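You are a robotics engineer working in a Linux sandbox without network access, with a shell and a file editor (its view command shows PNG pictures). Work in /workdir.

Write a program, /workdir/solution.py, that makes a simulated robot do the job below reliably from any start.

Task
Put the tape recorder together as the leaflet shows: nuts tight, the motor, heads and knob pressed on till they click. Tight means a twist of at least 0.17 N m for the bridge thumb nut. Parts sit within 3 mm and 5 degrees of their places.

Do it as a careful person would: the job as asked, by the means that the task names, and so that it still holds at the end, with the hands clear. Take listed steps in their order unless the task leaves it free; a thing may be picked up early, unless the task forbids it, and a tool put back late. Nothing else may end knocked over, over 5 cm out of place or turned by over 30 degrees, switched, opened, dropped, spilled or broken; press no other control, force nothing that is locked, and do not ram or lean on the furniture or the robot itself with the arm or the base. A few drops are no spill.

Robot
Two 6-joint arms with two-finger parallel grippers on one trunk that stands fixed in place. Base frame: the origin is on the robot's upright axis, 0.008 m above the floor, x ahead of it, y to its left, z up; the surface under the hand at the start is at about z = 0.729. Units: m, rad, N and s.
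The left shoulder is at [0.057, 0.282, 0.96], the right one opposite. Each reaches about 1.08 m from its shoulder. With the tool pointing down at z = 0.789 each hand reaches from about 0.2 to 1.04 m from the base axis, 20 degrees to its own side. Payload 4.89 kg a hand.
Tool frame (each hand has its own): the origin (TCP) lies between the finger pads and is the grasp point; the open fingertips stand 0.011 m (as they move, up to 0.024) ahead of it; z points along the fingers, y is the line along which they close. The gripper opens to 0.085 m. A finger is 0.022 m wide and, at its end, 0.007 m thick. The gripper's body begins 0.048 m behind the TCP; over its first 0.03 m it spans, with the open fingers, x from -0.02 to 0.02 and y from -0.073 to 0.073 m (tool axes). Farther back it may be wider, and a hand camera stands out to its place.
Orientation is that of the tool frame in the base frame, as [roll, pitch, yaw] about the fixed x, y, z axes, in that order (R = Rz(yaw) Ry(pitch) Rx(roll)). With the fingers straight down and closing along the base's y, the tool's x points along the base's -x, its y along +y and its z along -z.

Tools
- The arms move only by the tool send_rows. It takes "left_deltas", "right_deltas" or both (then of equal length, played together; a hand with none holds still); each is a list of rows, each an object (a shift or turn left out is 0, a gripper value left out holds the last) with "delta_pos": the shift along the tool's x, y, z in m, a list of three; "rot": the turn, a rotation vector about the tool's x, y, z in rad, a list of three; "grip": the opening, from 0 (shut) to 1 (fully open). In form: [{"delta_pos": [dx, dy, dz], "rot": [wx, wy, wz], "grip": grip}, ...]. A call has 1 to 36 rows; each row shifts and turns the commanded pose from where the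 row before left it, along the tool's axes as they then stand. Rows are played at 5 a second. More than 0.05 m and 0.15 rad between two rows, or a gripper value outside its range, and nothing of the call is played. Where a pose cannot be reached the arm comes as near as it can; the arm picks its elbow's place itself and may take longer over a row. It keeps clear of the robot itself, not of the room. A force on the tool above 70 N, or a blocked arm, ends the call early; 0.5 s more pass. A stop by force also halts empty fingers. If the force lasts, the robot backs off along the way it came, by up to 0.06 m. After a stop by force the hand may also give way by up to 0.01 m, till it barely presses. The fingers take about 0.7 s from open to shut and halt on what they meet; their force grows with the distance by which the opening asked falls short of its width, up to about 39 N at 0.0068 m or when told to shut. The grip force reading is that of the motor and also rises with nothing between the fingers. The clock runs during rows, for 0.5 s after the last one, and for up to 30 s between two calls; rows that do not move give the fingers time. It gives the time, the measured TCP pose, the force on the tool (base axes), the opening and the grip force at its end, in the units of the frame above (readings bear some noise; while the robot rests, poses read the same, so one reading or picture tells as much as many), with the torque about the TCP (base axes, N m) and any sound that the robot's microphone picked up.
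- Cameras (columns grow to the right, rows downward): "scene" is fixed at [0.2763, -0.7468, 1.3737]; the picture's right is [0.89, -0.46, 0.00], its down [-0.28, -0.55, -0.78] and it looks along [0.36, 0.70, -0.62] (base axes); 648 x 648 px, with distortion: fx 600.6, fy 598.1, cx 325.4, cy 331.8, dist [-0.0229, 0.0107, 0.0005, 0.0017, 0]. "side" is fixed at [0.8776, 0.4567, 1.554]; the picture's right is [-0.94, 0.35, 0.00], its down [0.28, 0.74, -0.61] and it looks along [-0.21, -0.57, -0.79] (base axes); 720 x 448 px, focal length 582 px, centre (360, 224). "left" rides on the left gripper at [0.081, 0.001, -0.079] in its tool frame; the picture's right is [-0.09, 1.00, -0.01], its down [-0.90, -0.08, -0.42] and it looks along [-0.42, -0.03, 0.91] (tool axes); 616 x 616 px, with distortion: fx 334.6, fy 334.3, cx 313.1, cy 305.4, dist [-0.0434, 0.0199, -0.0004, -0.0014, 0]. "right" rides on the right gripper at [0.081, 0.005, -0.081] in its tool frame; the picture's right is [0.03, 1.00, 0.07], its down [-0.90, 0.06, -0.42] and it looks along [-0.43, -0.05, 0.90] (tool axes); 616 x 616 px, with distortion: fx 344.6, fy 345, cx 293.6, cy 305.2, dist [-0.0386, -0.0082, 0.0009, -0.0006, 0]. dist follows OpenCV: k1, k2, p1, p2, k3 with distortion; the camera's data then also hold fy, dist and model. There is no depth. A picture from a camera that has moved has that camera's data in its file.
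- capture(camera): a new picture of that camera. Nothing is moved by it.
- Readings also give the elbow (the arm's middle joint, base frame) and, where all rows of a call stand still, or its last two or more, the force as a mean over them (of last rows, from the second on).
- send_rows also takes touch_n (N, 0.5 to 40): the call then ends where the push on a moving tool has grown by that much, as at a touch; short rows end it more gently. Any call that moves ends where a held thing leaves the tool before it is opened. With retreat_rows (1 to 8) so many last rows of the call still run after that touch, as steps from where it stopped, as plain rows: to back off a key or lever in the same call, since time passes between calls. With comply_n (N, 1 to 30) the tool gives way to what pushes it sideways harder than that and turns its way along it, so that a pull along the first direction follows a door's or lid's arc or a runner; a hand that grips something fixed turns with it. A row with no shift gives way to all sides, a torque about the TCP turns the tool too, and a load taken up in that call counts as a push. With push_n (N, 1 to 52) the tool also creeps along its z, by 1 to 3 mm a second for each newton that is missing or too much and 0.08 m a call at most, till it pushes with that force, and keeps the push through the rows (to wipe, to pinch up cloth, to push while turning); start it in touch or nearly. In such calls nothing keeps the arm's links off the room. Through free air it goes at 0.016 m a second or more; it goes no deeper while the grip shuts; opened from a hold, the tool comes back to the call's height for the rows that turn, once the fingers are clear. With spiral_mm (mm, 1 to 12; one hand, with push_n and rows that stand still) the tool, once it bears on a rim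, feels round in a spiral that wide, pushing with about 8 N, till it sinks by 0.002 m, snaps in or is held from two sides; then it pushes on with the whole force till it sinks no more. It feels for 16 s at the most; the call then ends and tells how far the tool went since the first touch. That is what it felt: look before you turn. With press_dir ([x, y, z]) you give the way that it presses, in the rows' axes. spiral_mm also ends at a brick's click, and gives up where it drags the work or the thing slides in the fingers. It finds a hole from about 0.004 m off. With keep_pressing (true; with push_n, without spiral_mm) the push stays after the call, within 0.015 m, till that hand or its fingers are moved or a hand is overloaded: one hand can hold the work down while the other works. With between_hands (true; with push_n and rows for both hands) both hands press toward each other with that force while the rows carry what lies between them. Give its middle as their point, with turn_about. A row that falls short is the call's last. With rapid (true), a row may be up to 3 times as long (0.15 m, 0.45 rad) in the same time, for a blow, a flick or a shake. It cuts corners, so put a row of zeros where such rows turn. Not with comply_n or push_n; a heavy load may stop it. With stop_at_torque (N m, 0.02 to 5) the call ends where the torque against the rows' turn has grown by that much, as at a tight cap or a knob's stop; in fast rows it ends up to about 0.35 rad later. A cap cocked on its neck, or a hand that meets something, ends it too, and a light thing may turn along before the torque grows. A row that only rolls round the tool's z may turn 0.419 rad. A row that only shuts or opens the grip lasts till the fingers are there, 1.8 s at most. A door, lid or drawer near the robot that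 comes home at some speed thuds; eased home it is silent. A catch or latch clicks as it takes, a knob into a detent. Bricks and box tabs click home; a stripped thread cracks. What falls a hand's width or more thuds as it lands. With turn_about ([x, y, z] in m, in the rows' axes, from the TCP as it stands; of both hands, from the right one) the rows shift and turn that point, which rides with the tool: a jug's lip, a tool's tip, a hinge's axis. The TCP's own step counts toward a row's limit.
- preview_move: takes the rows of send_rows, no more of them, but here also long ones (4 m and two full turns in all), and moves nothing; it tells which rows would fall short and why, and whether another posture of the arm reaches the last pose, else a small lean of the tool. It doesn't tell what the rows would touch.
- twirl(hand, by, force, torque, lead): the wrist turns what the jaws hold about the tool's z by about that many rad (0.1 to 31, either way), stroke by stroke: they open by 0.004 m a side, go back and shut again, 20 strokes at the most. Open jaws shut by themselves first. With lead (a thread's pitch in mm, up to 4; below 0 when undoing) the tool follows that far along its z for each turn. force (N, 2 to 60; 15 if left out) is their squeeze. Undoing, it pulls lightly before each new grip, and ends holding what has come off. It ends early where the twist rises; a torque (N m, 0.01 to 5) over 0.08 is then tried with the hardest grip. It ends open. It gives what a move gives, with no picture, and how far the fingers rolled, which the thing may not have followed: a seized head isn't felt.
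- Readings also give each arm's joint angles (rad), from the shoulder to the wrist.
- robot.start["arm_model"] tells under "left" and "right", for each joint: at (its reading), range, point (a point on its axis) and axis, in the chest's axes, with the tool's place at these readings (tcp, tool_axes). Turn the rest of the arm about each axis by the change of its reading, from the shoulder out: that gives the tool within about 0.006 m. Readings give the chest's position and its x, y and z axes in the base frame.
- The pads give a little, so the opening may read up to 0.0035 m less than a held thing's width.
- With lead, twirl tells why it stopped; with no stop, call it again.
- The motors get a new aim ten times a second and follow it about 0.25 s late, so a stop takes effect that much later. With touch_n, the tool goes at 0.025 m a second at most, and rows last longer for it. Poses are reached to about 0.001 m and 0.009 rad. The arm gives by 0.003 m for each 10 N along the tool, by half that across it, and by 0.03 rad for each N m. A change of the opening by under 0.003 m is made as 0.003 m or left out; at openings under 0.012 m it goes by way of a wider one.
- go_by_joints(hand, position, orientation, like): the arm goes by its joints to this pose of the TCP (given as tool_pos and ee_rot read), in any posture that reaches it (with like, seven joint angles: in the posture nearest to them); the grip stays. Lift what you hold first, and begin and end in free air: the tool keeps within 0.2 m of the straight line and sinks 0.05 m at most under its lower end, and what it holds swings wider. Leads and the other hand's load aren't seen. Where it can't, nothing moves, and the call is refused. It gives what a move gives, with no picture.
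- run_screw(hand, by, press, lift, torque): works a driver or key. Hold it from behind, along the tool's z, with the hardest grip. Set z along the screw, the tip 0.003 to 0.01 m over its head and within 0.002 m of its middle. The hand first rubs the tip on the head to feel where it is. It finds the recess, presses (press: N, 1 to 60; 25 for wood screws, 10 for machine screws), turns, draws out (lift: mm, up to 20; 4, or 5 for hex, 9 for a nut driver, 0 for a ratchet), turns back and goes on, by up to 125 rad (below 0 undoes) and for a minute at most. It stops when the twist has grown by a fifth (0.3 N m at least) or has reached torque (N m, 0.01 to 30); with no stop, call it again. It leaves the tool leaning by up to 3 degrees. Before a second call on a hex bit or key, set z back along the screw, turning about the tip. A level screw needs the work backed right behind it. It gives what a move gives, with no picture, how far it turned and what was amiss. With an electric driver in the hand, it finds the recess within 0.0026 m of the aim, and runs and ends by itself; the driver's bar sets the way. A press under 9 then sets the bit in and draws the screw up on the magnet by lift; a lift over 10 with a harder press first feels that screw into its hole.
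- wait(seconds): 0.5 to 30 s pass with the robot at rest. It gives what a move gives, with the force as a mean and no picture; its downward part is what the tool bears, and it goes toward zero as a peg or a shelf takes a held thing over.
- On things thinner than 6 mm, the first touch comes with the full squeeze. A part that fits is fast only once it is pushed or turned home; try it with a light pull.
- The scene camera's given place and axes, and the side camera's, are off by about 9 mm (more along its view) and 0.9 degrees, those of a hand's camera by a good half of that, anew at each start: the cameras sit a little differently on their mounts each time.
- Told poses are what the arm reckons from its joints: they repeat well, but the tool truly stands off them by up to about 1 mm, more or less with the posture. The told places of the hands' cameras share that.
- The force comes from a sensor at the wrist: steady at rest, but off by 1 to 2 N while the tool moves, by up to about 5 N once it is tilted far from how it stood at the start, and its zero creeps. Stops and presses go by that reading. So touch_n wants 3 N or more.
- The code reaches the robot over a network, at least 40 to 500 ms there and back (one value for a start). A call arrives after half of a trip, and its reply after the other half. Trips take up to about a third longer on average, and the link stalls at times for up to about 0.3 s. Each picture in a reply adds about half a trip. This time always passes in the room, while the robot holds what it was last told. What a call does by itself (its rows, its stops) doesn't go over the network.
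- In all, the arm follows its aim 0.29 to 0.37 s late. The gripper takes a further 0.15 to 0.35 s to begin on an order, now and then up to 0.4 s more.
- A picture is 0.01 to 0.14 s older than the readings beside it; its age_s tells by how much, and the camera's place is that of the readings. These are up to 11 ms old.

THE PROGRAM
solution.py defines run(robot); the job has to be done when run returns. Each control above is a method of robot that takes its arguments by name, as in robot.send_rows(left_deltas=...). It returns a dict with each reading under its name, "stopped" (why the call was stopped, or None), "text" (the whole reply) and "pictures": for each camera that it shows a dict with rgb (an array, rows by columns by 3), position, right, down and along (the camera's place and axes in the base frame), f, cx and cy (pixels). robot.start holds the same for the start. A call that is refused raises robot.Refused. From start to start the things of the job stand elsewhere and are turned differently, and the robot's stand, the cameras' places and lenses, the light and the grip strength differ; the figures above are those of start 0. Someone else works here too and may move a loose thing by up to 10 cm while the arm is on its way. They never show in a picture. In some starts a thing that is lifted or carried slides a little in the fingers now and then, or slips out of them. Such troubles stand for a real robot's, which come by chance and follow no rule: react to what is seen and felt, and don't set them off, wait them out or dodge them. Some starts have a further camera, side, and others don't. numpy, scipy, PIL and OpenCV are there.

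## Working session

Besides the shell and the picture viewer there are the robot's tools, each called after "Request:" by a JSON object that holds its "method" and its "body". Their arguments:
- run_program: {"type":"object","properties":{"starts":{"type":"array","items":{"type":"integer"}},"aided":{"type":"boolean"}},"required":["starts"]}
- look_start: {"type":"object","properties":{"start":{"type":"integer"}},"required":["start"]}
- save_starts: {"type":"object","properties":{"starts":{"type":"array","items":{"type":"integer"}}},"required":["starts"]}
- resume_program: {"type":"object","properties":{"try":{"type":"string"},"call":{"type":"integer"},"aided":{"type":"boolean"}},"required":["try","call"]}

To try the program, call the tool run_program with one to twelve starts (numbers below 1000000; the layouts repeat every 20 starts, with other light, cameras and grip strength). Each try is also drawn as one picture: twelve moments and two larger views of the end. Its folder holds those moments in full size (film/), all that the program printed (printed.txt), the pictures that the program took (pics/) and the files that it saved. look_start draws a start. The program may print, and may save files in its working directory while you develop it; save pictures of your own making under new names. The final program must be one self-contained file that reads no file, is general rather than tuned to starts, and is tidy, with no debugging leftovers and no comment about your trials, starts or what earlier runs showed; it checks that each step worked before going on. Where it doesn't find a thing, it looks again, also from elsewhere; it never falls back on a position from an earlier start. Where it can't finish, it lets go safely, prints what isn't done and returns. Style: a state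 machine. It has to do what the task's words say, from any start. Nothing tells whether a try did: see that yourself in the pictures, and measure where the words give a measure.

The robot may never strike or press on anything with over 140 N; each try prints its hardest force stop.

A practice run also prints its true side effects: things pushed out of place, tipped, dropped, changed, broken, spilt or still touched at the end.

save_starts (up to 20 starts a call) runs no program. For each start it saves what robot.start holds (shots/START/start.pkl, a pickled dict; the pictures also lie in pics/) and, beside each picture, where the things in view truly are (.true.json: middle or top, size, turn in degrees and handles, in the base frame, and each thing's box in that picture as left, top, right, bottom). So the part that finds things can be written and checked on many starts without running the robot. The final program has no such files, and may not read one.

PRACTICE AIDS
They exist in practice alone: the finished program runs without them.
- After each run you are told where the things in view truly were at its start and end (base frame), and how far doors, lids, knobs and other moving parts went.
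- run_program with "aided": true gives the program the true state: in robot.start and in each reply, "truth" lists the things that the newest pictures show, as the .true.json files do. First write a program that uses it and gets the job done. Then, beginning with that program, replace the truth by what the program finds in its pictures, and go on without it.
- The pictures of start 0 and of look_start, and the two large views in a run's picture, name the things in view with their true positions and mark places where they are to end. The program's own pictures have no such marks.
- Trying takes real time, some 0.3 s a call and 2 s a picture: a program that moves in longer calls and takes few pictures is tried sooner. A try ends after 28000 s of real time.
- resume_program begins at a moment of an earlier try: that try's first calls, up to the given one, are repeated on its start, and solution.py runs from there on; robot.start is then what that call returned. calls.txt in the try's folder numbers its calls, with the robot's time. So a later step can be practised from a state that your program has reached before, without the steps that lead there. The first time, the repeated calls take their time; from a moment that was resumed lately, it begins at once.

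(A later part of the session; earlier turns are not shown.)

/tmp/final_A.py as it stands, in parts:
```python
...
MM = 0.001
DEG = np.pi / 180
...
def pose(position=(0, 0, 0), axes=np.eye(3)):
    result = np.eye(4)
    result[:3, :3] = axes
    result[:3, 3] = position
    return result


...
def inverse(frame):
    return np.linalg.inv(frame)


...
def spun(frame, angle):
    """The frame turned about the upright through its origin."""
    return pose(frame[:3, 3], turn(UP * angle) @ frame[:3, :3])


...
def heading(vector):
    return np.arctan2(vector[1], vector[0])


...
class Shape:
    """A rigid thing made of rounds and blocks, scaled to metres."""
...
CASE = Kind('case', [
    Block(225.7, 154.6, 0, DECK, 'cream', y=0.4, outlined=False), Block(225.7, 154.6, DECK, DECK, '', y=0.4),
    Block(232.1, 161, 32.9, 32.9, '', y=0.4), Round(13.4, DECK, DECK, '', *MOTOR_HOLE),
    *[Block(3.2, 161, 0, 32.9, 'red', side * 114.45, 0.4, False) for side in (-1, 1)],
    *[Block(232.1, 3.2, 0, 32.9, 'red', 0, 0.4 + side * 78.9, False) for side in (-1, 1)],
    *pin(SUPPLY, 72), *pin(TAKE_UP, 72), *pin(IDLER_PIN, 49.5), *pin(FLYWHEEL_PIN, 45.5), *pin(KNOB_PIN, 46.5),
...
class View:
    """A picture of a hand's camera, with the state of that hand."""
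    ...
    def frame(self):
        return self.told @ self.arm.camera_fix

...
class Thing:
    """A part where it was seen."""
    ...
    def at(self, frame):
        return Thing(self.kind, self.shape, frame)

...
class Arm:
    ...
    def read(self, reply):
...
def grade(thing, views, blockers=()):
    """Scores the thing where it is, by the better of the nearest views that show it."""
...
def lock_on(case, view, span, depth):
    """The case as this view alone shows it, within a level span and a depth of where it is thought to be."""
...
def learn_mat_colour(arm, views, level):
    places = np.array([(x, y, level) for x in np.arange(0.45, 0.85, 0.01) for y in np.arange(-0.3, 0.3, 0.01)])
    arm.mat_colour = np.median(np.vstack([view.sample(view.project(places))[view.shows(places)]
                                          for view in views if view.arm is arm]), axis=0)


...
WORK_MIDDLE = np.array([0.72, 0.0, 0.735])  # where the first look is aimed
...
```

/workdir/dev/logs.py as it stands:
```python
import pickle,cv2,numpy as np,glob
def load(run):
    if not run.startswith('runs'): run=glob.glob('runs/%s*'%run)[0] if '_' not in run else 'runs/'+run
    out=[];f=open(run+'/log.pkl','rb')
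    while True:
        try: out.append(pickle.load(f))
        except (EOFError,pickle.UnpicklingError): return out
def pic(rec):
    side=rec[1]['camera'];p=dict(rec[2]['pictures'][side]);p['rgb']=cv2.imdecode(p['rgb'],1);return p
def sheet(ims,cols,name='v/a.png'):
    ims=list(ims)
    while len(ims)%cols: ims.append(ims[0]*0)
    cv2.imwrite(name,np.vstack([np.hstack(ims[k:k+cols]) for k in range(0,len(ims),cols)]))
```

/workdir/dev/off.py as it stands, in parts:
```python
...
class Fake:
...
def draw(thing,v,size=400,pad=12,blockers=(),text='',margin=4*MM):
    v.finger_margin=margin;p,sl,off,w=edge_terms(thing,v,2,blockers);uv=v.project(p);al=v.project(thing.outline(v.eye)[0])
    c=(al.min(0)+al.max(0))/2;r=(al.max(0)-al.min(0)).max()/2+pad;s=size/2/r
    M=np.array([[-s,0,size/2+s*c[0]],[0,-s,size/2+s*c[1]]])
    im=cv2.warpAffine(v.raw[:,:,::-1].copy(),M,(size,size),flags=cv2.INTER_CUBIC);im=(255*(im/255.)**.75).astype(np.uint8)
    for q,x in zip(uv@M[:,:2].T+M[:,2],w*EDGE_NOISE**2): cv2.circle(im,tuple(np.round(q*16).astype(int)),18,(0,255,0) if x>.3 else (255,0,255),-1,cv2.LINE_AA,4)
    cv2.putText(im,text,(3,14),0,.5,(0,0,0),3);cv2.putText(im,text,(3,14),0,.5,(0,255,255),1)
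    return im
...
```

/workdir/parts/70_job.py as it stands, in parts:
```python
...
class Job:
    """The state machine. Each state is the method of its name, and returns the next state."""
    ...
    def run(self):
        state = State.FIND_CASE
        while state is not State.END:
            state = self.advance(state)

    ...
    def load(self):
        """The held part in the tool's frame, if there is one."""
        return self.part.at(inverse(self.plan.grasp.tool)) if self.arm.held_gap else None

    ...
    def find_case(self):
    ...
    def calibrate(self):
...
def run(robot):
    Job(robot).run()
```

Request:
{"method": "run_program", "body": {"starts": [1012,1013,1014,1015,1016,1017,1018,1019,1020,1021,1022,1023]}}

```text
start 1012: the program ran to its end; ended at 2108 s after 1010 calls; force stops 0; side effects: none; picture: runs/028_start1012/film.png
truly, at the start (base frame, m): tape recorder case middle [0.715, -0.001, 0.777], turned -99.0 degrees; capstan flywheel middle [0.693, 0.318, 0.762], turned -12.0 degrees; idler wheel middle [0.697, 0.208, 0.747], turned -155.0 degrees; reel platter middle [0.593, -0.18, 0.75], turned 106.0 degrees; reel platter middle [0.84, 0.154, 0.75], turned 8.0 degrees; head bridge middle [0.573, -0.039, 0.76], turned 90.0 degrees; pinch roller middle [0.509, -0.304, 0.747], turned 117.0 degrees; tape guide middle [0.627, -0.223, 0.748], turned 78.0 degrees; tape guide middle [0.489, -0.072, 0.748], turned 134.0 degrees; full tape reel middle [0.539, -0.234, 0.747], turned 161.0 degrees; empty tape reel middle [0.739, -0.182, 0.747], turned 123.0 degrees; tape motor middle [0.867, 0.299, 0.756], turned 23.0 degrees; bridge thumb nut middle [0.479, 0.043, 0.747], turned -19.0 degrees; bridge thumb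 nut middle [0.55, 0.238, 0.748], turned 111.0 degrees; erase head middle [0.868, -0.2, 0.747], turned -64.0 degrees; play head middle [0.834, -0.06, 0.747], turned 85.0 degrees
truly, at the end (base frame, m): tape recorder case middle [0.715, -0.001, 0.777], turned -99.0 degrees; capstan flywheel middle [0.682, -0.031, 0.797], turned 0.0 degrees; idler wheel middle [0.703, 0.007, 0.783], turned -89.0 degrees; reel platter middle [0.749, -0.059, 0.785], turned 117.0 degrees; reel platter middle [0.765, 0.043, 0.785], turned -12.0 degrees; head bridge middle [0.675, 0.005, 0.804], turned -99.0 degrees; pinch roller middle [0.669, -0.029, 0.806], turned 110.0 degrees; tape guide middle [0.679, -0.054, 0.806], turned 127.0 degrees; tape guide middle [0.697, 0.056, 0.806], turned -157.0 degrees; full tape reel middle [0.765, 0.043, 0.8], turned 171.0 degrees; empty tape reel middle [0.749, -0.059, 0.8], turned 84.0 degrees; tape motor middle [0.715, 0.028, 0.77], turned -17.0 degrees; bridge thumb nut middle [0.662, -0.068, 0.807], turned -39.0 degrees; bridge thumb nut middle [0.685, 0.078, 0.807], turned 47.0 degrees; erase head middle [0.688, 0.032, 0.808], turned 81.0 degrees; play head middle [0.684, 0.004, 0.808], turned -99.0 degrees

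start 1013: the program ran to its end; ended at 1219 s after 802 calls; force stops 0; side effects: none; picture: runs/028_start1013/film.png
truly, at the start (base frame, m): tape recorder case middle [0.735, -0.07, 0.772], turned -173.0 degrees; capstan flywheel middle [0.72, 0.259, 0.757], turned -15.0 degrees; idler wheel middle [0.601, -0.187, 0.742], turned -177.0 degrees; reel platter middle [0.565, -0.257, 0.745], turned 14.0 degrees; reel platter middle [0.515, -0.321, 0.745], turned -158.0 degrees; head bridge middle [0.523, -0.037, 0.751], turned -107.0 degrees; pinch roller middle [0.782, 0.04, 0.743], turned 115.0 degrees; tape guide middle [0.666, -0.255, 0.743], turned -58.0 degrees; tape guide middle [0.756, -0.231, 0.743], turned 155.0 degrees; full tape reel middle [0.867, 0.188, 0.742], turned 101.0 degrees; empty tape reel middle [0.817, -0.188, 0.742], turned 30.0 degrees; tape motor middle [0.573, 0.262, 0.752], turned 85.0 degrees; bridge thumb nut middle [0.636, 0.127, 0.744], turned 74.0 degrees; bridge thumb nut middle [0.719, 0.147, 0.744], turned 2.0 degrees; erase head middle [0.834, 0.286, 0.743], turned 112.0 degrees; play head middle [0.547, 0.139, 0.743], turned 6.0 degrees
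truly, at the end (base frame, m): tape recorder case middle [0.735, -0.07, 0.772], turned -173.0 degrees; capstan flywheel middle [0.72, 0.259, 0.757], turned -15.0 degrees; idler wheel middle [0.601, -0.187, 0.742], turned -177.0 degrees; reel platter middle [0.565, -0.257, 0.745], turned 14.0 degrees; reel platter middle [0.515, -0.321, 0.745], turned -158.0 degrees; head bridge middle [0.523, -0.037, 0.751], turned -107.0 degrees; pinch roller middle [0.782, 0.04, 0.743], turned 115.0 degrees; tape guide middle [0.666, -0.255, 0.743], turned -58.0 degrees; tape guide middle [0.756, -0.231, 0.743], turned 155.0 degrees; full tape reel middle [0.867, 0.188, 0.742], turned 101.0 degrees; empty tape reel middle [0.817, -0.188, 0.742], turned 30.0 degrees; tape motor middle [0.573, 0.262, 0.752], turned 85.0 degrees; bridge thumb nut middle [0.636, 0.127, 0.744], turned 74.0 degrees; bridge thumb nut middle [0.719, 0.147, 0.744], turned 2.0 degrees; erase head middle [0.834, 0.286, 0.743], turned 112.0 degrees; play head middle [0.547, 0.139, 0.743], turned 6.0 degrees
Not fitted: motor, flywheel, idler, platter, platter, bridge, thumb nut, thumb nut, play head, erase head, tape guide, tape guide, pinch roller, empty reel, full reel, knob

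start 1014: the program ran to its end; ended at 1794 s after 936 calls; force stops 0; side effects: none; picture: runs/028_start1014/film.png
truly, at the start (base frame, m): tape recorder case middle [0.843, -0.082, 0.768], turned -21.0 degrees; capstan flywheel middle [0.879, 0.161, 0.753], turned -133.0 degrees; idler wheel middle [0.689, 0.146, 0.738], turned 87.0 degrees; reel platter middle [0.88, -0.312, 0.741], turned -48.0 degrees; reel platter middle [0.605, -0.324, 0.741], turned 22.0 degrees; head bridge middle [0.673, -0.083, 0.751], turned -109.0 degrees; pinch roller middle [0.589, -0.151, 0.739], turned 113.0 degrees; tape guide middle [0.81, -0.224, 0.739], turned 177.0 degrees; tape guide middle [0.62, -0.254, 0.739], turned 177.0 degrees; full tape reel middle [0.771, -0.315, 0.738], turned -158.0 degrees; empty tape reel middle [0.791, 0.223, 0.738], turned 95.0 degrees; tape motor middle [0.704, 0.08, 0.747], turned -149.0 degrees; bridge thumb nut middle [0.563, -0.39, 0.74], turned -36.0 degrees; bridge thumb nut middle [0.638, -0.199, 0.74], turned -45.0 degrees; erase head middle [0.805, 0.087, 0.739], turned 168.0 degrees; play head middle [0.688, 0.235, 0.739], turned 31.0 degrees
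truly, at the end (base frame, m): tape recorder case middle [0.843, -0.082, 0.768], turned -21.0 degrees; capstan flywheel middle [0.865, -0.119, 0.787], turned -144.0 degrees; idler wheel middle [0.832, -0.092, 0.773], turned 26.0 degrees; reel platter middle [0.812, -0.026, 0.775], turned -28.0 degrees; reel platter middle [0.903, -0.062, 0.775], turned 30.0 degrees; head bridge middle [0.83, -0.118, 0.794], turned -21.0 degrees; pinch roller middle [0.861, -0.13, 0.795], turned 165.0 degrees; tape guide middle [0.786, -0.087, 0.796], turned 116.0 degrees; tape guide middle [0.886, -0.126, 0.796], turned 99.0 degrees; full tape reel middle [0.811, -0.026, 0.79], turned -131.0 degrees; empty tape reel middle [0.903, -0.061, 0.79], turned 51.0 degrees; tape motor middle [0.815, -0.077, 0.761], turned 90.0 degrees; bridge thumb nut middle [0.895, -0.145, 0.796], turned -169.0 degrees; bridge thumb nut middle [0.762, -0.095, 0.796], turned -141.0 degrees; erase head middle [0.807, -0.101, 0.797], turned -21.0 degrees; play head middle [0.832, -0.11, 0.797], turned -21.0 degrees

start 1015: the program ran to its end; ended at 1826 s after 943 calls; force stops 0; side effects: none; picture: runs/028_start1015/film.png
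truly, at the start (base frame, m): tape recorder case middle [0.712, 0.053, 0.769], turned -87.0 degrees; capstan flywheel middle [0.709, 0.418, 0.754], turned 82.0 degrees; idler wheel middle [0.492, -0.057, 0.738], turned 96.0 degrees; reel platter middle [0.488, 0.116, 0.741], turned -90.0 degrees; reel platter middle [0.712, -0.123, 0.741], turned -59.0 degrees; head bridge middle [0.555, -0.077, 0.747], turned 95.0 degrees; pinch roller middle [0.437, 0.368, 0.739], turned 141.0 degrees; tape guide middle [0.561, -0.208, 0.739], turned -177.0 degrees; tape guide middle [0.84, -0.199, 0.739], turned 91.0 degrees; full tape reel middle [0.644, -0.216, 0.738], turned -46.0 degrees; empty tape reel middle [0.574, 0.337, 0.738], turned -158.0 degrees; tape motor middle [0.708, 0.3, 0.748], turned 52.0 degrees; bridge thumb nut middle [0.485, 0.21, 0.74], turned 66.0 degrees; bridge thumb nut middle [0.75, 0.233, 0.74], turned -114.0 degrees; erase head middle [0.648, -0.134, 0.739], turned 22.0 degrees; play head middle [0.864, -0.232, 0.739], turned 50.0 degrees
truly, at the end (base frame, m): tape recorder case middle [0.712, 0.052, 0.769], turned -88.0 degrees; capstan flywheel middle [0.687, 0.016, 0.789], turned 7.0 degrees; idler wheel middle [0.699, 0.058, 0.774], turned 38.0 degrees; reel platter middle [0.757, 0.003, 0.776], turned -87.0 degrees; reel platter middle [0.753, 0.106, 0.776], turned -90.0 degrees; head bridge middle [0.673, 0.05, 0.796], turned -88.0 degrees; pinch roller middle [0.673, 0.015, 0.797], turned 126.0 degrees; tape guide middle [0.685, 0.105, 0.798], turned -116.0 degrees; tape guide middle [0.689, -0.006, 0.798], turned 137.0 degrees; full tape reel middle [0.752, 0.106, 0.792], turned -24.0 degrees; empty tape reel middle [0.757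, 0.002, 0.792], turned 175.0 degrees; tape motor middle [0.706, 0.081, 0.762], turned 77.0 degrees; bridge thumb nut middle [0.673, -0.023, 0.798], turned 12.0 degrees; bridge thumb nut middle [0.667, 0.125, 0.798], turned 106.0 degrees; erase head middle [0.68, 0.08, 0.8], turned 92.0 degrees; play head middle [0.681, 0.051, 0.8], turned -88.0 degrees

start 1016: the program ran to its end; ended at 1719 s after 895 calls; force stops 0; side effects: none; picture: runs/028_start1016/film.png
truly, at the start (base frame, m): tape recorder case middle [0.779, -0.058, 0.769], turned -85.0 degrees; capstan flywheel middle [0.795, 0.18, 0.755], turned -36.0 degrees; idler wheel middle [0.609, 0.174, 0.74], turned 83.0 degrees; reel platter middle [0.63, -0.325, 0.743], turned -159.0 degrees; reel platter middle [0.788, -0.303, 0.743], turned -95.0 degrees; head bridge middle [0.561, -0.085, 0.752], turned 122.0 degrees; pinch roller middle [0.703, 0.128, 0.741], turned -179.0 degrees; tape guide middle [0.641, -0.109, 0.741], turned -148.0 degrees; tape guide middle [0.554, -0.171, 0.741], turned 134.0 degrees; full tape reel middle [0.995, 0.151, 0.74], turned -93.0 degrees; empty tape reel middle [0.551, -0.401, 0.74], turned 76.0 degrees; tape motor middle [0.569, 0.057, 0.749], turned -98.0 degrees; bridge thumb nut middle [0.801, -0.194, 0.742], turned 104.0 degrees; bridge thumb nut middle [0.771, -0.355, 0.742], turned 77.0 degrees; erase head middle [0.69, 0.197, 0.741], turned -97.0 degrees; play head middle [0.81, -0.244, 0.741], turned 57.0 degrees
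truly, at the end (base frame, m): tape recorder case middle [0.778, -0.059, 0.769], turned -85.0 degrees; capstan flywheel middle [0.755, -0.094, 0.788], turned -91.0 degrees; idler wheel middle [0.766, -0.054, 0.774], turned -9.0 degrees; reel platter middle [0.822, -0.103, 0.776], turned -144.0 degrees; reel platter middle [0.813, -0.007, 0.776], turned -80.0 degrees; head bridge middle [0.741, -0.063, 0.794], turned -85.0 degrees; pinch roller middle [0.743, -0.095, 0.796], turned -170.0 degrees; tape guide middle [0.749, -0.012, 0.796], turned -64.0 degrees; tape guide middle [0.758, -0.115, 0.796], turned 178.0 degrees; full tape reel middle [0.813, -0.007, 0.79], turned -53.0 degrees; empty tape reel middle [0.823, -0.103, 0.79], turned 151.0 degrees; tape motor middle [0.771, -0.032, 0.762], turned 83.0 degrees; bridge thumb nut middle [0.733, 0.007, 0.797], turned 140.0 degrees; bridge thumb nut middle [0.746, -0.131, 0.797], turned 113.0 degrees; erase head middle [0.746, -0.035, 0.798], turned -85.0 degrees; play head middle [0.749, -0.062, 0.798], turned 95.0 degrees

start 1017: the program ran to its end; ended at 1841 s after 932 calls; force stops 0; side effects: none; picture: runs/028_start1017/film.png
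truly, at the start (base frame, m): tape recorder case middle [0.663, 0.036, 0.785], turned -86.0 degrees; capstan flywheel middle [0.738, 0.297, 0.769], turned 89.0 degrees; idler wheel middle [0.607, 0.366, 0.753], turned 175.0 degrees; reel platter middle [0.496, -0.248, 0.756], turned 59.0 degrees; reel platter middle [0.796, -0.214, 0.756], turned 5.0 degrees; head bridge middle [0.507, 0.049, 0.766], turned 88.0 degrees; pinch roller middle [0.557, -0.218, 0.753], turned -154.0 degrees; tape guide middle [0.653, 0.372, 0.754], turned -130.0 degrees; tape guide middle [0.72, -0.264, 0.754], turned 40.0 degrees; full tape reel middle [0.736, -0.173, 0.753], turned -30.0 degrees; empty tape reel middle [0.593, -0.141, 0.753], turned -98.0 degrees; tape motor middle [0.628, 0.305, 0.763], turned 48.0 degrees; bridge thumb nut middle [0.47, -0.087, 0.755], turned -62.0 degrees; bridge thumb nut middle [0.447, 0.034, 0.755], turned 97.0 degrees; erase head middle [0.448, -0.043, 0.753], turned -1.0 degrees; play head middle [0.551, 0.197, 0.753], turned -50.0 degrees
truly, at the end (base frame, m): tape recorder case middle [0.663, 0.036, 0.785], turned -86.0 degrees; capstan flywheel middle [0.638, -0.003, 0.805], turned 33.0 degrees; idler wheel middle [0.649, 0.042, 0.79], turned -6.0 degrees; reel platter middle [0.711, -0.014, 0.793], turned 83.0 degrees; reel platter middle [0.704, 0.093, 0.793], turned 28.0 degrees; head bridge middle [0.621, 0.033, 0.813], turned -86.0 degrees; pinch roller middle [0.623, -0.003, 0.814], turned -175.0 degrees; tape guide middle [0.632, 0.09, 0.815], turned 128.0 degrees; tape guide middle [0.639, -0.026, 0.815], turned 97.0 degrees; full tape reel middle [0.704, 0.092, 0.809], turned -10.0 degrees; empty tape reel middle [0.71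, -0.014, 0.809], turned -114.0 degrees; tape motor middle [0.656, 0.065, 0.777], turned -88.0 degrees; bridge thumb nut middle [0.625, -0.044, 0.816], turned 75.0 degrees; bridge thumb nut middle [0.614, 0.11, 0.816], turned 177.0 degrees; erase head middle [0.628, 0.064, 0.817], turned -86.0 degrees; play head middle [0.63, 0.034, 0.817], turned -86.0 degrees

start 1018: the program ran to its end; ended at 2018 s after 1045 calls; force stops 0; side effects: none; picture: runs/028_start1018/film.png
truly, at the start (base frame, m): tape recorder case middle [0.73, -0.068, 0.77], turned -114.0 degrees; capstan flywheel middle [0.965, 0.134, 0.756], turned 94.0 degrees; idler wheel middle [0.718, -0.266, 0.743], turned -96.0 degrees; reel platter middle [0.596, -0.302, 0.745], turned 30.0 degrees; reel platter middle [0.626, -0.201, 0.745], turned -172.0 degrees; head bridge middle [0.571, -0.099, 0.755], turned -105.0 degrees; pinch roller middle [0.65, 0.234, 0.743], turned -166.0 degrees; tape guide middle [0.572, 0.178, 0.743], turned 135.0 degrees; tape guide middle [0.612, -0.262, 0.743], turned 75.0 degrees; full tape reel middle [0.805, -0.316, 0.743], turned -57.0 degrees; empty tape reel middle [0.719, -0.351, 0.743], turned -111.0 degrees; tape motor middle [0.695, 0.133, 0.751], turned -22.0 degrees; bridge thumb nut middle [0.48, -0.141, 0.742], turned -118.0 degrees; bridge thumb nut middle [0.55, 0.013, 0.744], turned -134.0 degrees; erase head middle [0.824, -0.224, 0.743], turned -29.0 degrees; play head middle [0.883, 0.181, 0.743], turned 25.0 degrees
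truly, at the end (base frame, m): tape recorder case middle [0.729, -0.068, 0.77], turned -114.0 degrees; capstan flywheel middle [0.694, -0.087, 0.788], turned 74.0 degrees; idler wheel middle [0.721, -0.058, 0.775], turned -51.0 degrees; reel platter middle [0.746, -0.126, 0.777], turned 35.0 degrees; reel platter middle [0.783, -0.041, 0.777], turned 174.0 degrees; head bridge middle [0.697, -0.053, 0.794], turned -114.0 degrees; pinch roller middle [0.683, -0.082, 0.796], turned 177.0 degrees; tape guide middle [0.727, -0.014, 0.796], turned -152.0 degrees; tape guide middle [0.686, -0.106, 0.796], turned 118.0 degrees; full tape reel middle [0.784, -0.041, 0.791], turned -41.0 degrees; empty tape reel middle [0.746, -0.126, 0.791], turned -85.0 degrees; tape motor middle [0.736, -0.042, 0.764], turned 36.0 degrees; bridge thumb nut middle [0.668, -0.114, 0.797], turned -82.0 degrees; bridge thumb nut middle [0.722, 0.008, 0.797], turned 21.0 degrees; erase head middle [0.714, -0.032, 0.798], turned 66.0 degrees; play head middle [0.704, -0.056, 0.798], turned -114.0 degrees

start 1019: the program ran to its end; ended at 1844 s after 903 calls; force stops 0; side effects: none; picture: runs/028_start1019/film.png
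truly, at the start (base frame, m): tape recorder case middle [0.638, 0.137, 0.775], turned -85.0 degrees; capstan flywheel middle [0.76, 0.406, 0.759], turned 138.0 degrees; idler wheel middle [0.472, 0.401, 0.744], turned -135.0 degrees; reel platter middle [0.669, -0.112, 0.747], turned 101.0 degrees; reel platter middle [0.786, -0.009, 0.747], turned 65.0 degrees; head bridge middle [0.45, 0.138, 0.756], turned -51.0 degrees; pinch roller middle [0.681, -0.027, 0.744], turned -39.0 degrees; tape guide middle [0.475, -0.062, 0.745], turned 21.0 degrees; tape guide middle [0.406, 0.27, 0.745], turned -22.0 degrees; full tape reel middle [0.443, 0.346, 0.744], turned -45.0 degrees; empty tape reel middle [0.844, -0.155, 0.744], turned -177.0 degrees; tape motor middle [0.596, 0.323, 0.754], turned -136.0 degrees; bridge thumb nut middle [0.774, 0.16, 0.746], turned 71.0 degrees; bridge thumb nut middle [0.531, -0.095, 0.746], turned 63.0 degrees; erase head middle [0.5, 0.007, 0.744], turned -95.0 degrees; play head middle [0.612, -0.093, 0.744], turned 20.0 degrees
truly, at the end (base frame, m): tape recorder case middle [0.638, 0.136, 0.775], turned -86.0 degrees; capstan flywheel middle [0.613, 0.099, 0.794], turned 174.0 degrees; idler wheel middle [0.625, 0.142, 0.78], turned -87.0 degrees; reel platter middle [0.684, 0.088, 0.782], turned 116.0 degrees; reel platter middle [0.677, 0.191, 0.782], turned 79.0 degrees; head bridge middle [0.598, 0.133, 0.801], turned -86.0 degrees; pinch roller middle [0.6, 0.099, 0.803], turned 2.0 degrees; tape guide middle [0.616, 0.077, 0.804], turned 11.0 degrees; tape guide middle [0.608, 0.188, 0.804], turned -119.0 degrees; full tape reel middle [0.677, 0.191, 0.797], turned -61.0 degrees; empty tape reel middle [0.685,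 0.088, 0.797], turned -123.0 degrees; tape motor middle [0.631, 0.165, 0.767], turned 122.0 degrees; bridge thumb nut middle [0.591, 0.207, 0.804], turned 165.0 degrees; bridge thumb nut middle [0.602, 0.059, 0.804], turned 179.0 degrees; erase head middle [0.604, 0.163, 0.805], turned -86.0 degrees; play head middle [0.607, 0.134, 0.805], turned 94.0 degrees

start 1020: the program ran to its end; ended at 1725 s after 896 calls; force stops 0; side effects: none; picture: runs/028_start1020/film.png
truly, at the start (base frame, m): tape recorder case middle [0.676, -0.162, 0.762], turned -93.0 degrees; capstan flywheel middle [0.513, 0.063, 0.749], turned -39.0 degrees; idler wheel middle [0.606, -0.342, 0.735], turned -169.0 degrees; reel platter middle [0.591, 0.211, 0.737], turned -2.0 degrees; reel platter middle [0.503, -0.004, 0.737], turned 64.0 degrees; head bridge middle [0.794, 0.11, 0.738], turned 4.0 degrees; pinch roller middle [0.497, -0.397, 0.735], turned -3.0 degrees; tape guide middle [0.486, -0.158, 0.736], turned 28.0 degrees; tape guide middle [0.562, -0.231, 0.736], turned 146.0 degrees; full tape reel middle [0.804, -0.007, 0.735], turned -10.0 degrees; empty tape reel middle [0.615, 0.019, 0.735], turned 39.0 degrees; tape motor middle [0.673, 0.205, 0.743], turned 108.0 degrees; bridge thumb nut middle [0.584, 0.155, 0.736], turned -109.0 degrees; bridge thumb nut middle [0.52, -0.23, 0.736], turned 69.0 degrees; erase head middle [0.812, -0.319, 0.735], turned 160.0 degrees; play head middle [0.615, 0.095, 0.735], turned 7.0 degrees
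truly, at the end (base frame, m): tape recorder case middle [0.674, -0.162, 0.762], turned -93.0 degrees; capstan flywheel middle [0.648, -0.192, 0.78], turned -81.0 degrees; idler wheel middle [0.664, -0.155, 0.767], turned -99.0 degrees; reel platter middle [0.71, -0.21, 0.769], turned -34.0 degrees; reel platter middle [0.715, -0.118, 0.769], turned 51.0 degrees; head bridge middle [0.639, -0.16, 0.786], turned -93.0 degrees; pinch roller middle [0.636, -0.191, 0.788], turned 2.0 degrees; tape guide middle [0.648, -0.212, 0.788], turned 77.0 degrees; tape guide middle [0.653, -0.113, 0.788], turned -130.0 degrees; full tape reel middle [0.715, -0.117, 0.783], turned -13.0 degrees; empty tape reel middle [0.71, -0.21, 0.783], turned -6.0 degrees; tape motor middle [0.672, -0.136, 0.756], turned 87.0 degrees; bridge thumb nut middle [0.633, -0.226, 0.789], turned 140.0 degrees; bridge thumb nut middle [0.641, -0.093, 0.789], turned -109.0 degrees; erase head middle [0.648, -0.135, 0.79], turned 87.0 degrees; play head middle [0.646, -0.161, 0.79], turned 87.0 degrees

start 1021: the program ran to its end; ended at 1966 s after 887 calls; force stops 0; side effects: none; picture: runs/028_start1021/film.png
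truly, at the start (base frame, m): tape recorder case middle [0.636, 0.173, 0.778], turned -77.0 degrees; capstan flywheel middle [0.724, 0.495, 0.763], turned 103.0 degrees; idler wheel middle [0.5, -0.103, 0.749], turned -115.0 degrees; reel platter middle [0.509, 0.018, 0.752], turned 124.0 degrees; reel platter middle [0.636, 0.387, 0.752], turned 92.0 degrees; head bridge middle [0.482, 0.148, 0.762], turned -76.0 degrees; pinch roller middle [0.453, 0.016, 0.749], turned -81.0 degrees; tape guide middle [0.786, 0.066, 0.75], turned 140.0 degrees; tape guide middle [0.579, 0.358, 0.75], turned 102.0 degrees; full tape reel middle [0.599, -0.117, 0.749], turned 10.0 degrees; empty tape reel middle [0.811, -0.031, 0.749], turned 127.0 degrees; tape motor middle [0.636, 0.447, 0.758], turned 46.0 degrees; bridge thumb nut middle [0.707, -0.003, 0.75], turned 81.0 degrees; bridge thumb nut middle [0.49, 0.328, 0.75], turned 95.0 degrees; erase head middle [0.398, 0.266, 0.749], turned 177.0 degrees; play head middle [0.754, 0.042, 0.749], turned -178.0 degrees
truly, at the end (base frame, m): tape recorder case middle [0.634, 0.173, 0.778], turned -77.0 degrees; capstan flywheel middle [0.616, 0.135, 0.796], turned 25.0 degrees; idler wheel middle [0.621, 0.177, 0.783], turned -52.0 degrees; reel platter middle [0.684, 0.135, 0.785], turned 137.0 degrees; reel platter middle [0.662, 0.229, 0.785], turned 75.0 degrees; head bridge middle [0.598, 0.164, 0.803], turned -77.0 degrees; pinch roller middle [0.604, 0.131, 0.804], turned -46.0 degrees; tape guide middle [0.623, 0.114, 0.805], turned 110.0 degrees; tape guide middle [0.598, 0.216, 0.805], turned 17.0 degrees; full tape reel middle [0.663, 0.23, 0.799], turned 33.0 degrees; empty tape reel middle [0.684, 0.135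, 0.799], turned 130.0 degrees; tape motor middle [0.623, 0.199, 0.771], turned -170.0 degrees; bridge thumb nut middle [0.612, 0.096, 0.805], turned -127.0 degrees; bridge thumb nut middle [0.58, 0.232, 0.805], turned 162.0 degrees; erase head middle [0.599, 0.192, 0.807], turned -77.0 degrees; play head middle [0.605, 0.165, 0.806], turned 103.0 degrees

start 1022: the program ran to its end; ended at 1666 s after 874 calls; force stops 0; side effects: none; picture: runs/028_start1022/film.png
truly, at the start (base frame, m): tape recorder case middle [0.653, 0.117, 0.774], turned -75.0 degrees; capstan flywheel middle [0.727, 0.399, 0.759], turned 121.0 degrees; idler wheel middle [0.636, -0.242, 0.745], turned -154.0 degrees; reel platter middle [0.657, 0.375, 0.748], turned -166.0 degrees; reel platter middle [0.518, -0.117, 0.748], turned 172.0 degrees; head bridge middle [0.508, 0.011, 0.758], turned -74.0 degrees; pinch roller middle [0.634, 0.254, 0.745], turned 23.0 degrees; tape guide middle [0.604, -0.27, 0.746], turned 166.0 degrees; tape guide middle [0.611, 0.309, 0.746], turned -52.0 degrees; full tape reel middle [0.812, 0.063, 0.745], turned 0.0 degrees; empty tape reel middle [0.789, -0.081, 0.745], turned 62.0 degrees; tape motor middle [0.726, 0.311, 0.754], turned 40.0 degrees; bridge thumb nut middle [0.458, -0.025, 0.746], turned -31.0 degrees; bridge thumb nut middle [0.667, -0.094, 0.746], turned -37.0 degrees; erase head middle [0.514, -0.207, 0.745], turned 147.0 degrees; play head middle [0.725, -0.234, 0.745], turned 4.0 degrees
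truly, at the end (base frame, m): tape recorder case middle [0.65, 0.117, 0.774], turned -75.0 degrees; capstan flywheel middle [0.634, 0.078, 0.792], turned 53.0 degrees; idler wheel middle [0.637, 0.12, 0.778], turned -69.0 degrees; reel platter middle [0.676, 0.174, 0.78], turned 160.0 degrees; reel platter middle [0.702, 0.081, 0.78], turned -172.0 degrees; head bridge middle [0.614, 0.107, 0.799], turned -75.0 degrees; pinch roller middle [0.622, 0.076, 0.8], turned 81.0 degrees; tape guide middle [0.64, 0.059, 0.8], turned 98.0 degrees; tape guide middle [0.613, 0.159, 0.8], turned -149.0 degrees; full tape reel middle [0.676, 0.173, 0.795], turned 5.0 degrees; empty tape reel middle [0.702, 0.081, 0.795], turned 71.0 degrees; tape motor middle [0.639, 0.141, 0.766], turned -14.0 degrees; bridge thumb nut middle [0.594, 0.173, 0.801], turned 141.0 degrees; bridge thumb nut middle [0.631, 0.039, 0.801], turned -156.0 degrees; erase head middle [0.614, 0.135, 0.802], turned 105.0 degrees; play head middle [0.622, 0.109, 0.802], turned -75.0 degrees

start 1023: the program ran to its end; ended at 1702 s after 901 calls; force stops 0; side effects: none; picture: runs/028_start1023/film.png
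truly, at the start (base frame, m): tape recorder case middle [0.718, 0.128, 0.776], turned -87.0 degrees; capstan flywheel middle [0.655, 0.342, 0.76], turned -158.0 degrees; idler wheel middle [0.762, -0.101, 0.744], turned 15.0 degrees; reel platter middle [0.564, 0.288, 0.747], turned -139.0 degrees; reel platter middle [0.556, 0.217, 0.747], turned 90.0 degrees; head bridge middle [0.513, -0.097, 0.749], turned -71.0 degrees; pinch roller middle [0.608, 0.053, 0.745], turned 16.0 degrees; tape guide middle [0.863, -0.216, 0.745], turned -179.0 degrees; tape guide middle [0.687, -0.094, 0.745], turned 76.0 degrees; full tape reel middle [0.795, 0.379, 0.744], turned -78.0 degrees; empty tape reel middle [0.701, -0.186, 0.744], turned -49.0 degrees; tape motor middle [0.555, 0.35, 0.754], turned -108.0 degrees; bridge thumb nut middle [0.474, 0.101, 0.746], turned 43.0 degrees; bridge thumb nut middle [0.826, -0.053, 0.746], turned -5.0 degrees; erase head middle [0.592, -0.005, 0.745], turned -131.0 degrees; play head middle [0.504, 0.221, 0.745], turned -30.0 degrees
truly, at the end (base frame, m): tape recorder case middle [0.717, 0.128, 0.776], turned -88.0 degrees; capstan flywheel middle [0.691, 0.091, 0.795], turned -79.0 degrees; idler wheel middle [0.704, 0.133, 0.781], turned 66.0 degrees; reel platter middle [0.763, 0.077, 0.783], turned -156.0 degrees; reel platter middle [0.759, 0.181, 0.783], turned 93.0 degrees; head bridge middle [0.677, 0.126, 0.803], turned -87.0 degrees; pinch roller middle [0.678, 0.091, 0.804], turned 2.0 degrees; tape guide middle [0.694, 0.068, 0.805], turned -137.0 degrees; tape guide middle [0.688, 0.181, 0.805], turned 148.0 degrees; full tape reel middle [0.759, 0.181, 0.799], turned -86.0 degrees; empty tape reel middle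 [0.763, 0.077, 0.799], turned -36.0 degrees; tape motor middle [0.712, 0.157, 0.768], turned 64.0 degrees; bridge thumb nut middle [0.672, 0.201, 0.805], turned 34.0 degrees; bridge thumb nut middle [0.678, 0.051, 0.805], turned -11.0 degrees; erase head middle [0.684, 0.155, 0.806], turned 93.0 degrees; play head middle [0.685, 0.126, 0.806], turned 92.0 degrees
```

View /workdir/runs/028_start1013/film.png

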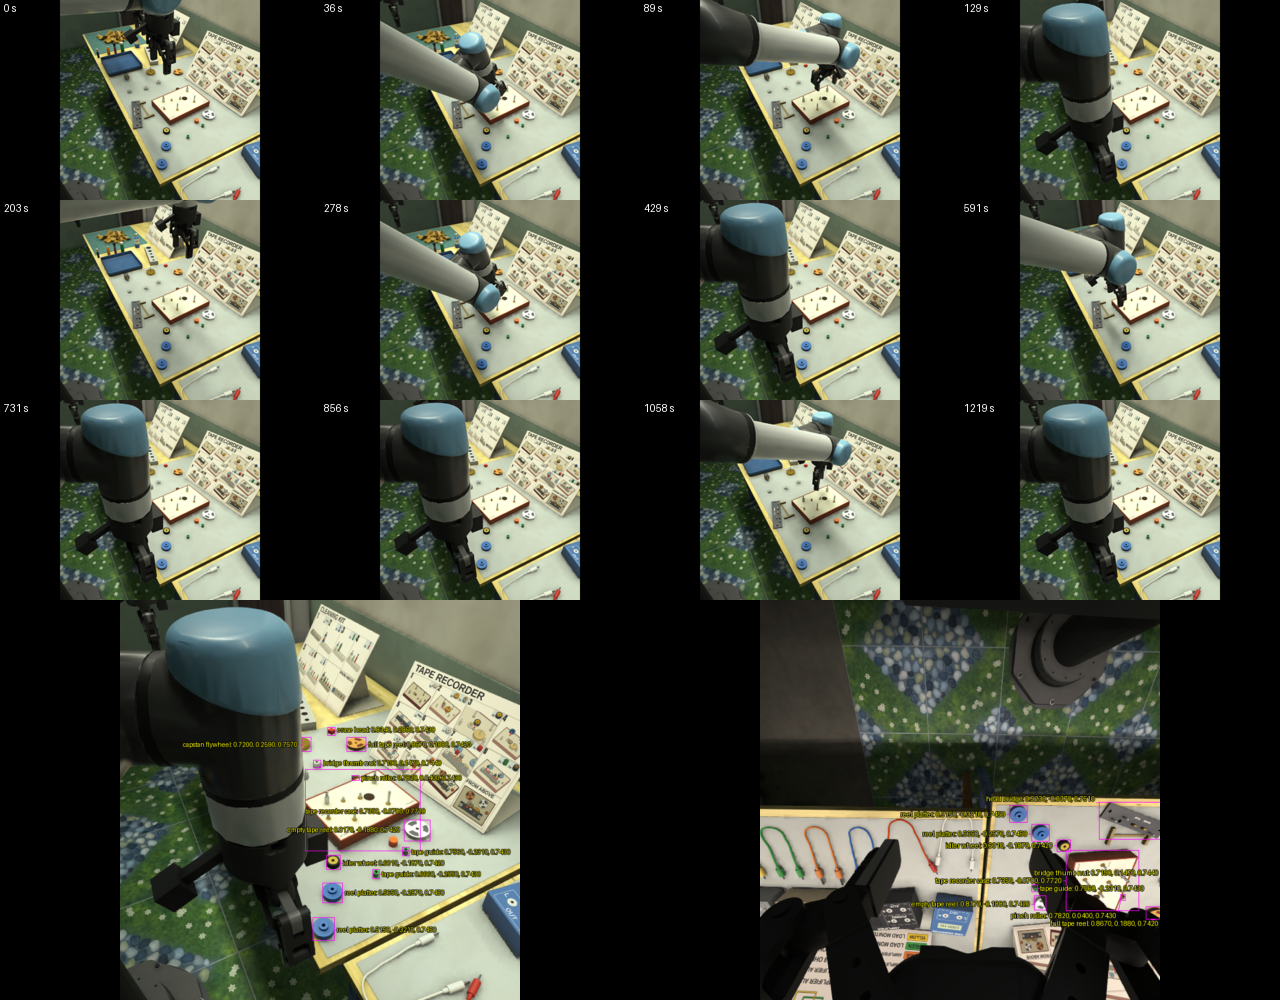

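```bash
cd /workdir; ls runs/028_start1013; ls runs/028_start1013/pics | head -30 | tr '\n' ' '; ls runs/028_start1013/pics | wc -l; cut -c1-110 runs/028_start1013/calls.txt | head -50; cat runs/028_start1013/pics/$(ls runs/028_start1013/pics | grep json | sed -n 6p) | head -c 900; cat dev/off.py
```

```text
calls.txt
film
film.png
pics
printed.txt
solution.py
000_left.json 000_left.png 000_right.json 000_right.png 000_scene.json 000_scene.png 000_side.json 000_side.png 007_left.json 007_left.png 015_right.json 015_right.png 020_right.json 020_right.png 025_right.json 025_right.png 030_right.json 030_right.png 035_right.json 035_right.png 039_right.json 039_right.png 044_right.json 044_right.png 049_right.json 049_right.png 056_left.json 056_left.png 064_right.json 064_right.png 368
1 1.0 s send_rows
2 3.5 s send_rows
3 4.5 s send_rows
4 6.2 s send_rows
5 7.4 s wait
6 7.6 s capture
7 8.7 s send_rows
8 11.6 s send_rows
9 12.7 s send_rows
10 15.7 s send_rows
11 16.9 s wait
12 17.1 s capture
13 19.6 s send_rows
14 22.3 s send_rows
15 23.5 s wait
16 23.7 s capture
17 24.9 s send_rows
18 29.7 s send_rows
19 30.9 s wait
20 31.1 s capture
21 32.3 s send_rows
22 35.5 s send_rows
23 36.8 s wait
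24 36.9 s capture
25 38.1 s send_rows
26 40.4 s send_rows
27 41.5 s wait
28 41.7 s capture
29 42.9 s send_rows
30 45.1 s send_rows
31 46.3 s wait
32 46.5 s capture
33 47.7 s send_rows
34 49.7 s send_rows
35 50.9 s wait
36 51.1 s capture
37 52.2 s send_rows
38 53.9 s send_rows
39 55.1 s wait
40 55.3 s capture
41 58.6 s send_rows
42 61.9 s send_rows
43 62.9 s send_rows
44 65.4 s send_rows
45 66.6 s wait
46 66.8 s capture
47 68.0 s send_rows
48 70.4 s send_rows
49 71.5 s send_rows
50 74.1 s send_rows
{"position": [0.5434, -0.1514, 1.1542], "right": [-0.0501, 0.9987, -0.0071], "down": [0.9044, 0.0483, 0.424], "along": [0.4239, 0.0148, -0.9057], "f": 279.7, "cx": 313.8, "cy": 316.0, "fy": 280.6, "dist": [-0.0299, 0.008, -0.0002, -0.0002, 0], "model": "radial", "age_s": 0.052}import os;os.environ['OMP_NUM_THREADS']='1';os.environ['OPENBLAS_NUM_THREADS']='1'
import glob,sys,time
exec(open('dev/logs.py').read())
for _f in sorted(glob.glob('parts/*.py')): exec(compile(open(_f).read(),_f,'exec'))
np.set_printoptions(precision=2,suppress=True,linewidth=200)
SURVEYS=sorted(glob.glob('runs/00[67]_start*'),key=lambda r:int(r.split('start')[1]))
NAMES={'case':CASE,'head bridge':BRIDGE,'flywheel':FLYWHEEL,'motor':MOTOR,'platter':PLATTER,'nut':NUT,'guide':GUIDE,'knob':KNOB,'idler':IDLER,'pinch':ROLLER,'erase':ERASE_HEAD,'play':PLAY_HEAD,'full':FULL_REEL,'empty':EMPTY_REEL}
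class Fake:
    def __init__(s,start): s.start=start
def replay(run):
    L=load(run);rb=Fake(L[0][2]);arms={s:Arm(rb,s) for s in('left','right')};views=[];truth=[]
    for i,r in enumerate(L):
        if 'refused' in r[2]: continue
        for t in r[2].get('truth') or []:
            if not any(u['name']==t['name'] and apart(u['centre'],t['centre'])<.01 for u in truth): truth.append(t)
        if r[0]=='capture':
            p=pic(r);v=View(p,arms[r[1]['camera']],4*MM);v.raw=p['rgb'];v.call=i;v.truth=r[2].get('truth');views.append(v)
        elif 'left_tool_pos' in r[2]:
            for a in arms.values(): a.read(r[2])
    return arms,views,truth
def kind_of(t): return next((k for n,k in NAMES.items() if n in t['name']),None)
def true_scale(truth): return [t for t in truth if 'case' in t['name']][0]['size'][0]/.232
def true_frame(t,s):
    k=kind_of(t);R=turn(UP*t['yaw']*DEG)
    if k is MOTOR: R=turn(UP*(t['yaw']-90)*DEG)@turn(X*t['tilt']*DEG)
    elif k in(ERASE_HEAD,PLAY_HEAD): R=R@turn(X*t['tilt']*DEG)
    return pose(np.array(t['centre'])-R@Shape(k.pieces,s).middle,R)
def draw(thing,v,size=400,pad=12,blockers=(),text='',margin=4*MM):
    v.finger_margin=margin;p,sl,off,w=edge_terms(thing,v,2,blockers);uv=v.project(p);al=v.project(thing.outline(v.eye)[0])
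    c=(al.min(0)+al.max(0))/2;r=(al.max(0)-al.min(0)).max()/2+pad;s=size/2/r
    M=np.array([[-s,0,size/2+s*c[0]],[0,-s,size/2+s*c[1]]])
    im=cv2.warpAffine(v.raw[:,:,::-1].copy(),M,(size,size),flags=cv2.INTER_CUBIC);im=(255*(im/255.)**.75).astype(np.uint8)
    for q,x in zip(uv@M[:,:2].T+M[:,2],w*EDGE_NOISE**2): cv2.circle(im,tuple(np.round(q*16).astype(int)),18,(0,255,0) if x>.3 else (255,0,255),-1,cv2.LINE_AA,4)
    cv2.putText(im,text,(3,14),0,.5,(0,0,0),3);cv2.putText(im,text,(3,14),0,.5,(0,255,255),1)
    return im
def setup(run):
    arms,views,truth=replay(run);F,sc,cal=pickle.load(open('dev/calib.pkl','rb'))[run]
    for k,a in arms.items(): a.camera_fix=cal[k][0];learn_mat_colour(a,views,F[2,3])
    return arms,views,truth,Thing(CASE,Shape(CASE.pieces,sc),F),sc
def measure_dims(kind,G,pieces,frame,sc,views,blockers=(),free=(2,2,2,3,3,3),sig=1.,reaches=(3,3,2,2,2,2),margin=4*MM):
    keys=list(G);vals=np.zeros(6+len(keys));first=frame
    for reach in reaches:
        P={k:G[k]+d for k,d in zip(keys,vals[6:])};sh=Shape(pieces(P),sc);shs=[Shape(pieces(dict(P,**{k:P[k]+1e-4})),sc) for k in keys];terms=[]
        for v in views:
            eye=apply(inverse(frame),v.eye);p,w=sh.edges(eye);W=apply(frame,p);ok=~sh.hides(p,eye)&v.shows(W,margin)&in_sight(W,v.eye,blockers)
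            sl,off,wt=v.measure(W[ok],w[ok]@frame[:3,:3].T,reach)
            J=[((apply(frame,s2.edges(eye)[0])-W)[ok]*sl).sum(1)/1e-4 if len(s2.edges(eye)[0])==len(p) else 0*off for s2 in shs]
            terms.append((np.column_stack([motion_columns(W[ok],sl,first),*J]),off,wt))
        vals=solve(terms,vals,np.r_[np.array(free)*np.repeat((MM,DEG),3),[sig]*len(keys)]);frame=first@motion(vals)
    return P,Thing(kind,sh,frame)
KINDS={k.name:k for k in NAMES.values()}
def bench_of(n):
    b=Bench();b.level,b.scale,b.bare,b.mat,(b.boards,b.fringes),T=pickle.load(open('dev/bench%s.pkl'%n,'rb'))
    T=[Thing(KINDS[k],b.shape(KINDS[k]),f) for k,f in T];b.assembly=T[:1];b.loose=T[1:];return b
def srun(n): return next(r for r in SURVEYS if r.endswith('start%s'%n))
exec(open('dev/tail.py').read().split('NOTES=[]')[0])
def snaps(run):
    f=open('runs/%s/snaps.pkl'%run,'rb');out=[]
    try:
        while True: out.append(pickle.load(f))
    except (EOFError,pickle.UnpicklingError): return out
class Run:
    def __init__(s,run): s.name=run;s.L=load(run);s.S=snaps(run);s.T=open('runs/%s/trace.txt'%run).read().split('\n')
    def job(s,call=None,index=None):
        """The job as it stood at a call, and the views taken in the state that began there."""
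        i=index if index is not None else max(k for k,(n,x) in enumerate(s.S) if n==call);call=s.S[i][0];end=s.S[i+1][0] if i+1<len(s.S) else len(s.L)-1
        j=Job(Fake(s.L[0][2]));restore(j,s.S[i][1]);return j,s.views(j,call,end)
    def views(s,j,a,b):
        V=[];held=[x.held_gap for x in j.arms]
        for x in j.arms: x.held_gap=None
        for i in range(max(a-1,0),b+1):
            r=s.L[i]
            if r[0]=='capture' and i>a: p=pic(r);v=View(p,j.arms[r[1]['camera']=='right'],4*MM);v.raw=p['rgb'];v.call=i;v.truth=r[2].get('truth');V.append(v)
            elif r[0]!='capture' and 'left_tool_pos' in r[2]:
                for x in j.arms: x.read(r[2])
        for x,h in zip(j.arms,held): x.held_gap=h
        return V
```

Request:
{"method": "save_starts", "body": {"starts": [1012,1013,1014,1015,1016,1017,1018,1019,1020,1021,1022,1023]}}

```text
shots/1012: start.pkl, pics/000_scene.true.json, pics/000_right.true.json, pics/000_left.true.json, pics/000_side.true.json
shots/1013: start.pkl, pics/000_scene.true.json, pics/000_right.true.json, pics/000_left.true.json, pics/000_side.true.json
shots/1014: start.pkl, pics/000_scene.true.json, pics/000_right.true.json, pics/000_left.true.json, pics/000_side.true.json
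shots/1015: start.pkl, pics/000_scene.true.json, pics/000_right.true.json, pics/000_left.true.json, pics/000_side.true.json
shots/1016: start.pkl, pics/000_scene.true.json, pics/000_right.true.json, pics/000_left.true.json, pics/000_side.true.json
shots/1017: start.pkl, pics/000_scene.true.json, pics/000_right.true.json, pics/000_left.true.json, pics/000_side.true.json
shots/1018: start.pkl, pics/000_scene.true.json, pics/000_right.true.json, pics/000_left.true.json, pics/000_side.true.json
shots/1019: start.pkl, pics/000_scene.true.json, pics/000_right.true.json, pics/000_left.true.json, pics/000_side.true.json
shots/1020: start.pkl, pics/000_scene.true.json, pics/000_right.true.json, pics/000_left.true.json, pics/000_side.true.json
shots/1021: start.pkl, pics/000_scene.true.json, pics/000_right.true.json, pics/000_left.true.json, pics/000_side.true.json
shots/1022: start.pkl, pics/000_scene.true.json, pics/000_right.true.json, pics/000_left.true.json, pics/000_side.true.json
shots/1023: start.pkl, pics/000_scene.true.json, pics/000_right.true.json, pics/000_left.true.json, pics/000_side.true.json
```

```bash
cd /workdir && cat > dev/fin.py <<'EOF'
exec(open('dev/off.py').read())
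import json
def final_views(run,count=None):
    """A fresh job and the views of a final-build run, rebuilt from its pics folder."""
    st=pickle.load(open('shots/%s/start.pkl'%run.split('start')[1],'rb'));j=Job(Fake(st));V=[]
    cam=lambda p:pose(p['position'],Rotation.from_matrix(np.column_stack([p['right'],p['down'],p['along']])).as_matrix())
    mount={a.side:inverse(a.tool)@cam(st['pictures'][a.side]) for a in j.arms}
    fs=sorted((f for f in glob.glob('runs/%s/pics/*.json'%run) if '/000_' not in f),key=lambda f:int(os.path.basename(f).split('_')[0]))
    for f in fs[:count]:
        p=json.load(open(f));p['rgb']=cv2.imread(f[:-4]+'png')[:,:,::-1].copy();a=j.arms['right' in f];a.tool=cam(p)@inverse(mount[a.side])
        v=View(p,a,4*MM);v.raw=p['rgb'];v.name=os.path.basename(f)[:-5];V.append(v)
    return j,V
EOF
cat > /tmp/t1.py <<'EOF'
exec(open('dev/fin.py').read())
j,V=final_views('028_start1013',40)
print([v.name for v in V]);print(V[0].focal,V[1].focal,V[1].image.shape)
for a in j.arms: learn_mat_colour(a,V[:2],j.bench.level);print(a.mat_colour)
case,scale=find_case(V[:2],WORK_MIDDLE,.33,np.arange(.89,1.12,.037));print(case.score,scale,case.frame[:3,3]*1000,heading(case.frame[:3,0])/DEG)
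views=V[1:9];arm=j.arms[1]
cs=[grade(lock_on(case.at(spun(case.frame,angle)),views[3],.025,.03),views[3:4]) for angle in(0,np.pi)];print([c.score for c in cs])
case=max(cs,key=lambda c:c.score)
case,scale=calibrate(arm,views[:5],Thing(CASE,Shape(CASE.pieces,scale),case.frame),scale);learn_mat_colour(arm,views,case.frame[2,3])
print(grade(case,views).score,scale,case.frame[:3,3]*1000,heading(case.frame[:3,0])/DEG,arm.camera_fix[:3,3]*1000,arm.mat_colour,[round(grade(case.at(case.frame),[v]).score,2) for v in views])
cv2.imwrite('v/a.png',np.hstack([draw(case,v,400) for v in views[1:4]]))
EOF
python /tmp/t1.py
```

```text
['007_left', '015_right', '020_right', '025_right', '030_right', '035_right', '039_right', '044_right', '049_right', '056_left', '064_right', '069_right', '074_right', '079_right', '084_right', '088_right', '093_right', '098_right', '105_left', '113_right', '118_right', '123_right', '127_right', '132_right', '136_right', '141_right', '145_right', '152_left', '159_right', '164_right', '169_right', '173_right', '177_right', '182_right', '186_right', '190_right', '197_left', '204_right', '209_right', '213_right']
[337.8 338.4] [279.7 280.6] (616, 616, 3)
[158.  172.6 157.2]
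[254.2 254.1 253.7]
0.1958945095539093 1.0010000000000001 [740.9 -67.7 726.7] -173.05119277559385
[0.052379876375198364, 0.02753126434981823]
0.0879768431186676 0.98356485038781 [734.9 -71.  735.9] -172.83062711813685 [-1.6  0.3 -3.5] [254.  253.9 253.3] [0.04, 0.12, 0.08, 0.06, 0.04, 0.0, 0.06, 0.06]
```

```bash
cd /workdir && python - <<'EOF'
import cv2,numpy as np
P='runs/028_start1013/pics/'
ims=[cv2.imread(P+n+'.png')[::-1,::-1] for n in('007_left','015_right','020_right','030_right')]
cv2.imwrite('v/a.png',np.vstack([np.hstack(ims[:2]),np.hstack(ims[2:])]))
EOF
```

```text
(no output)
```

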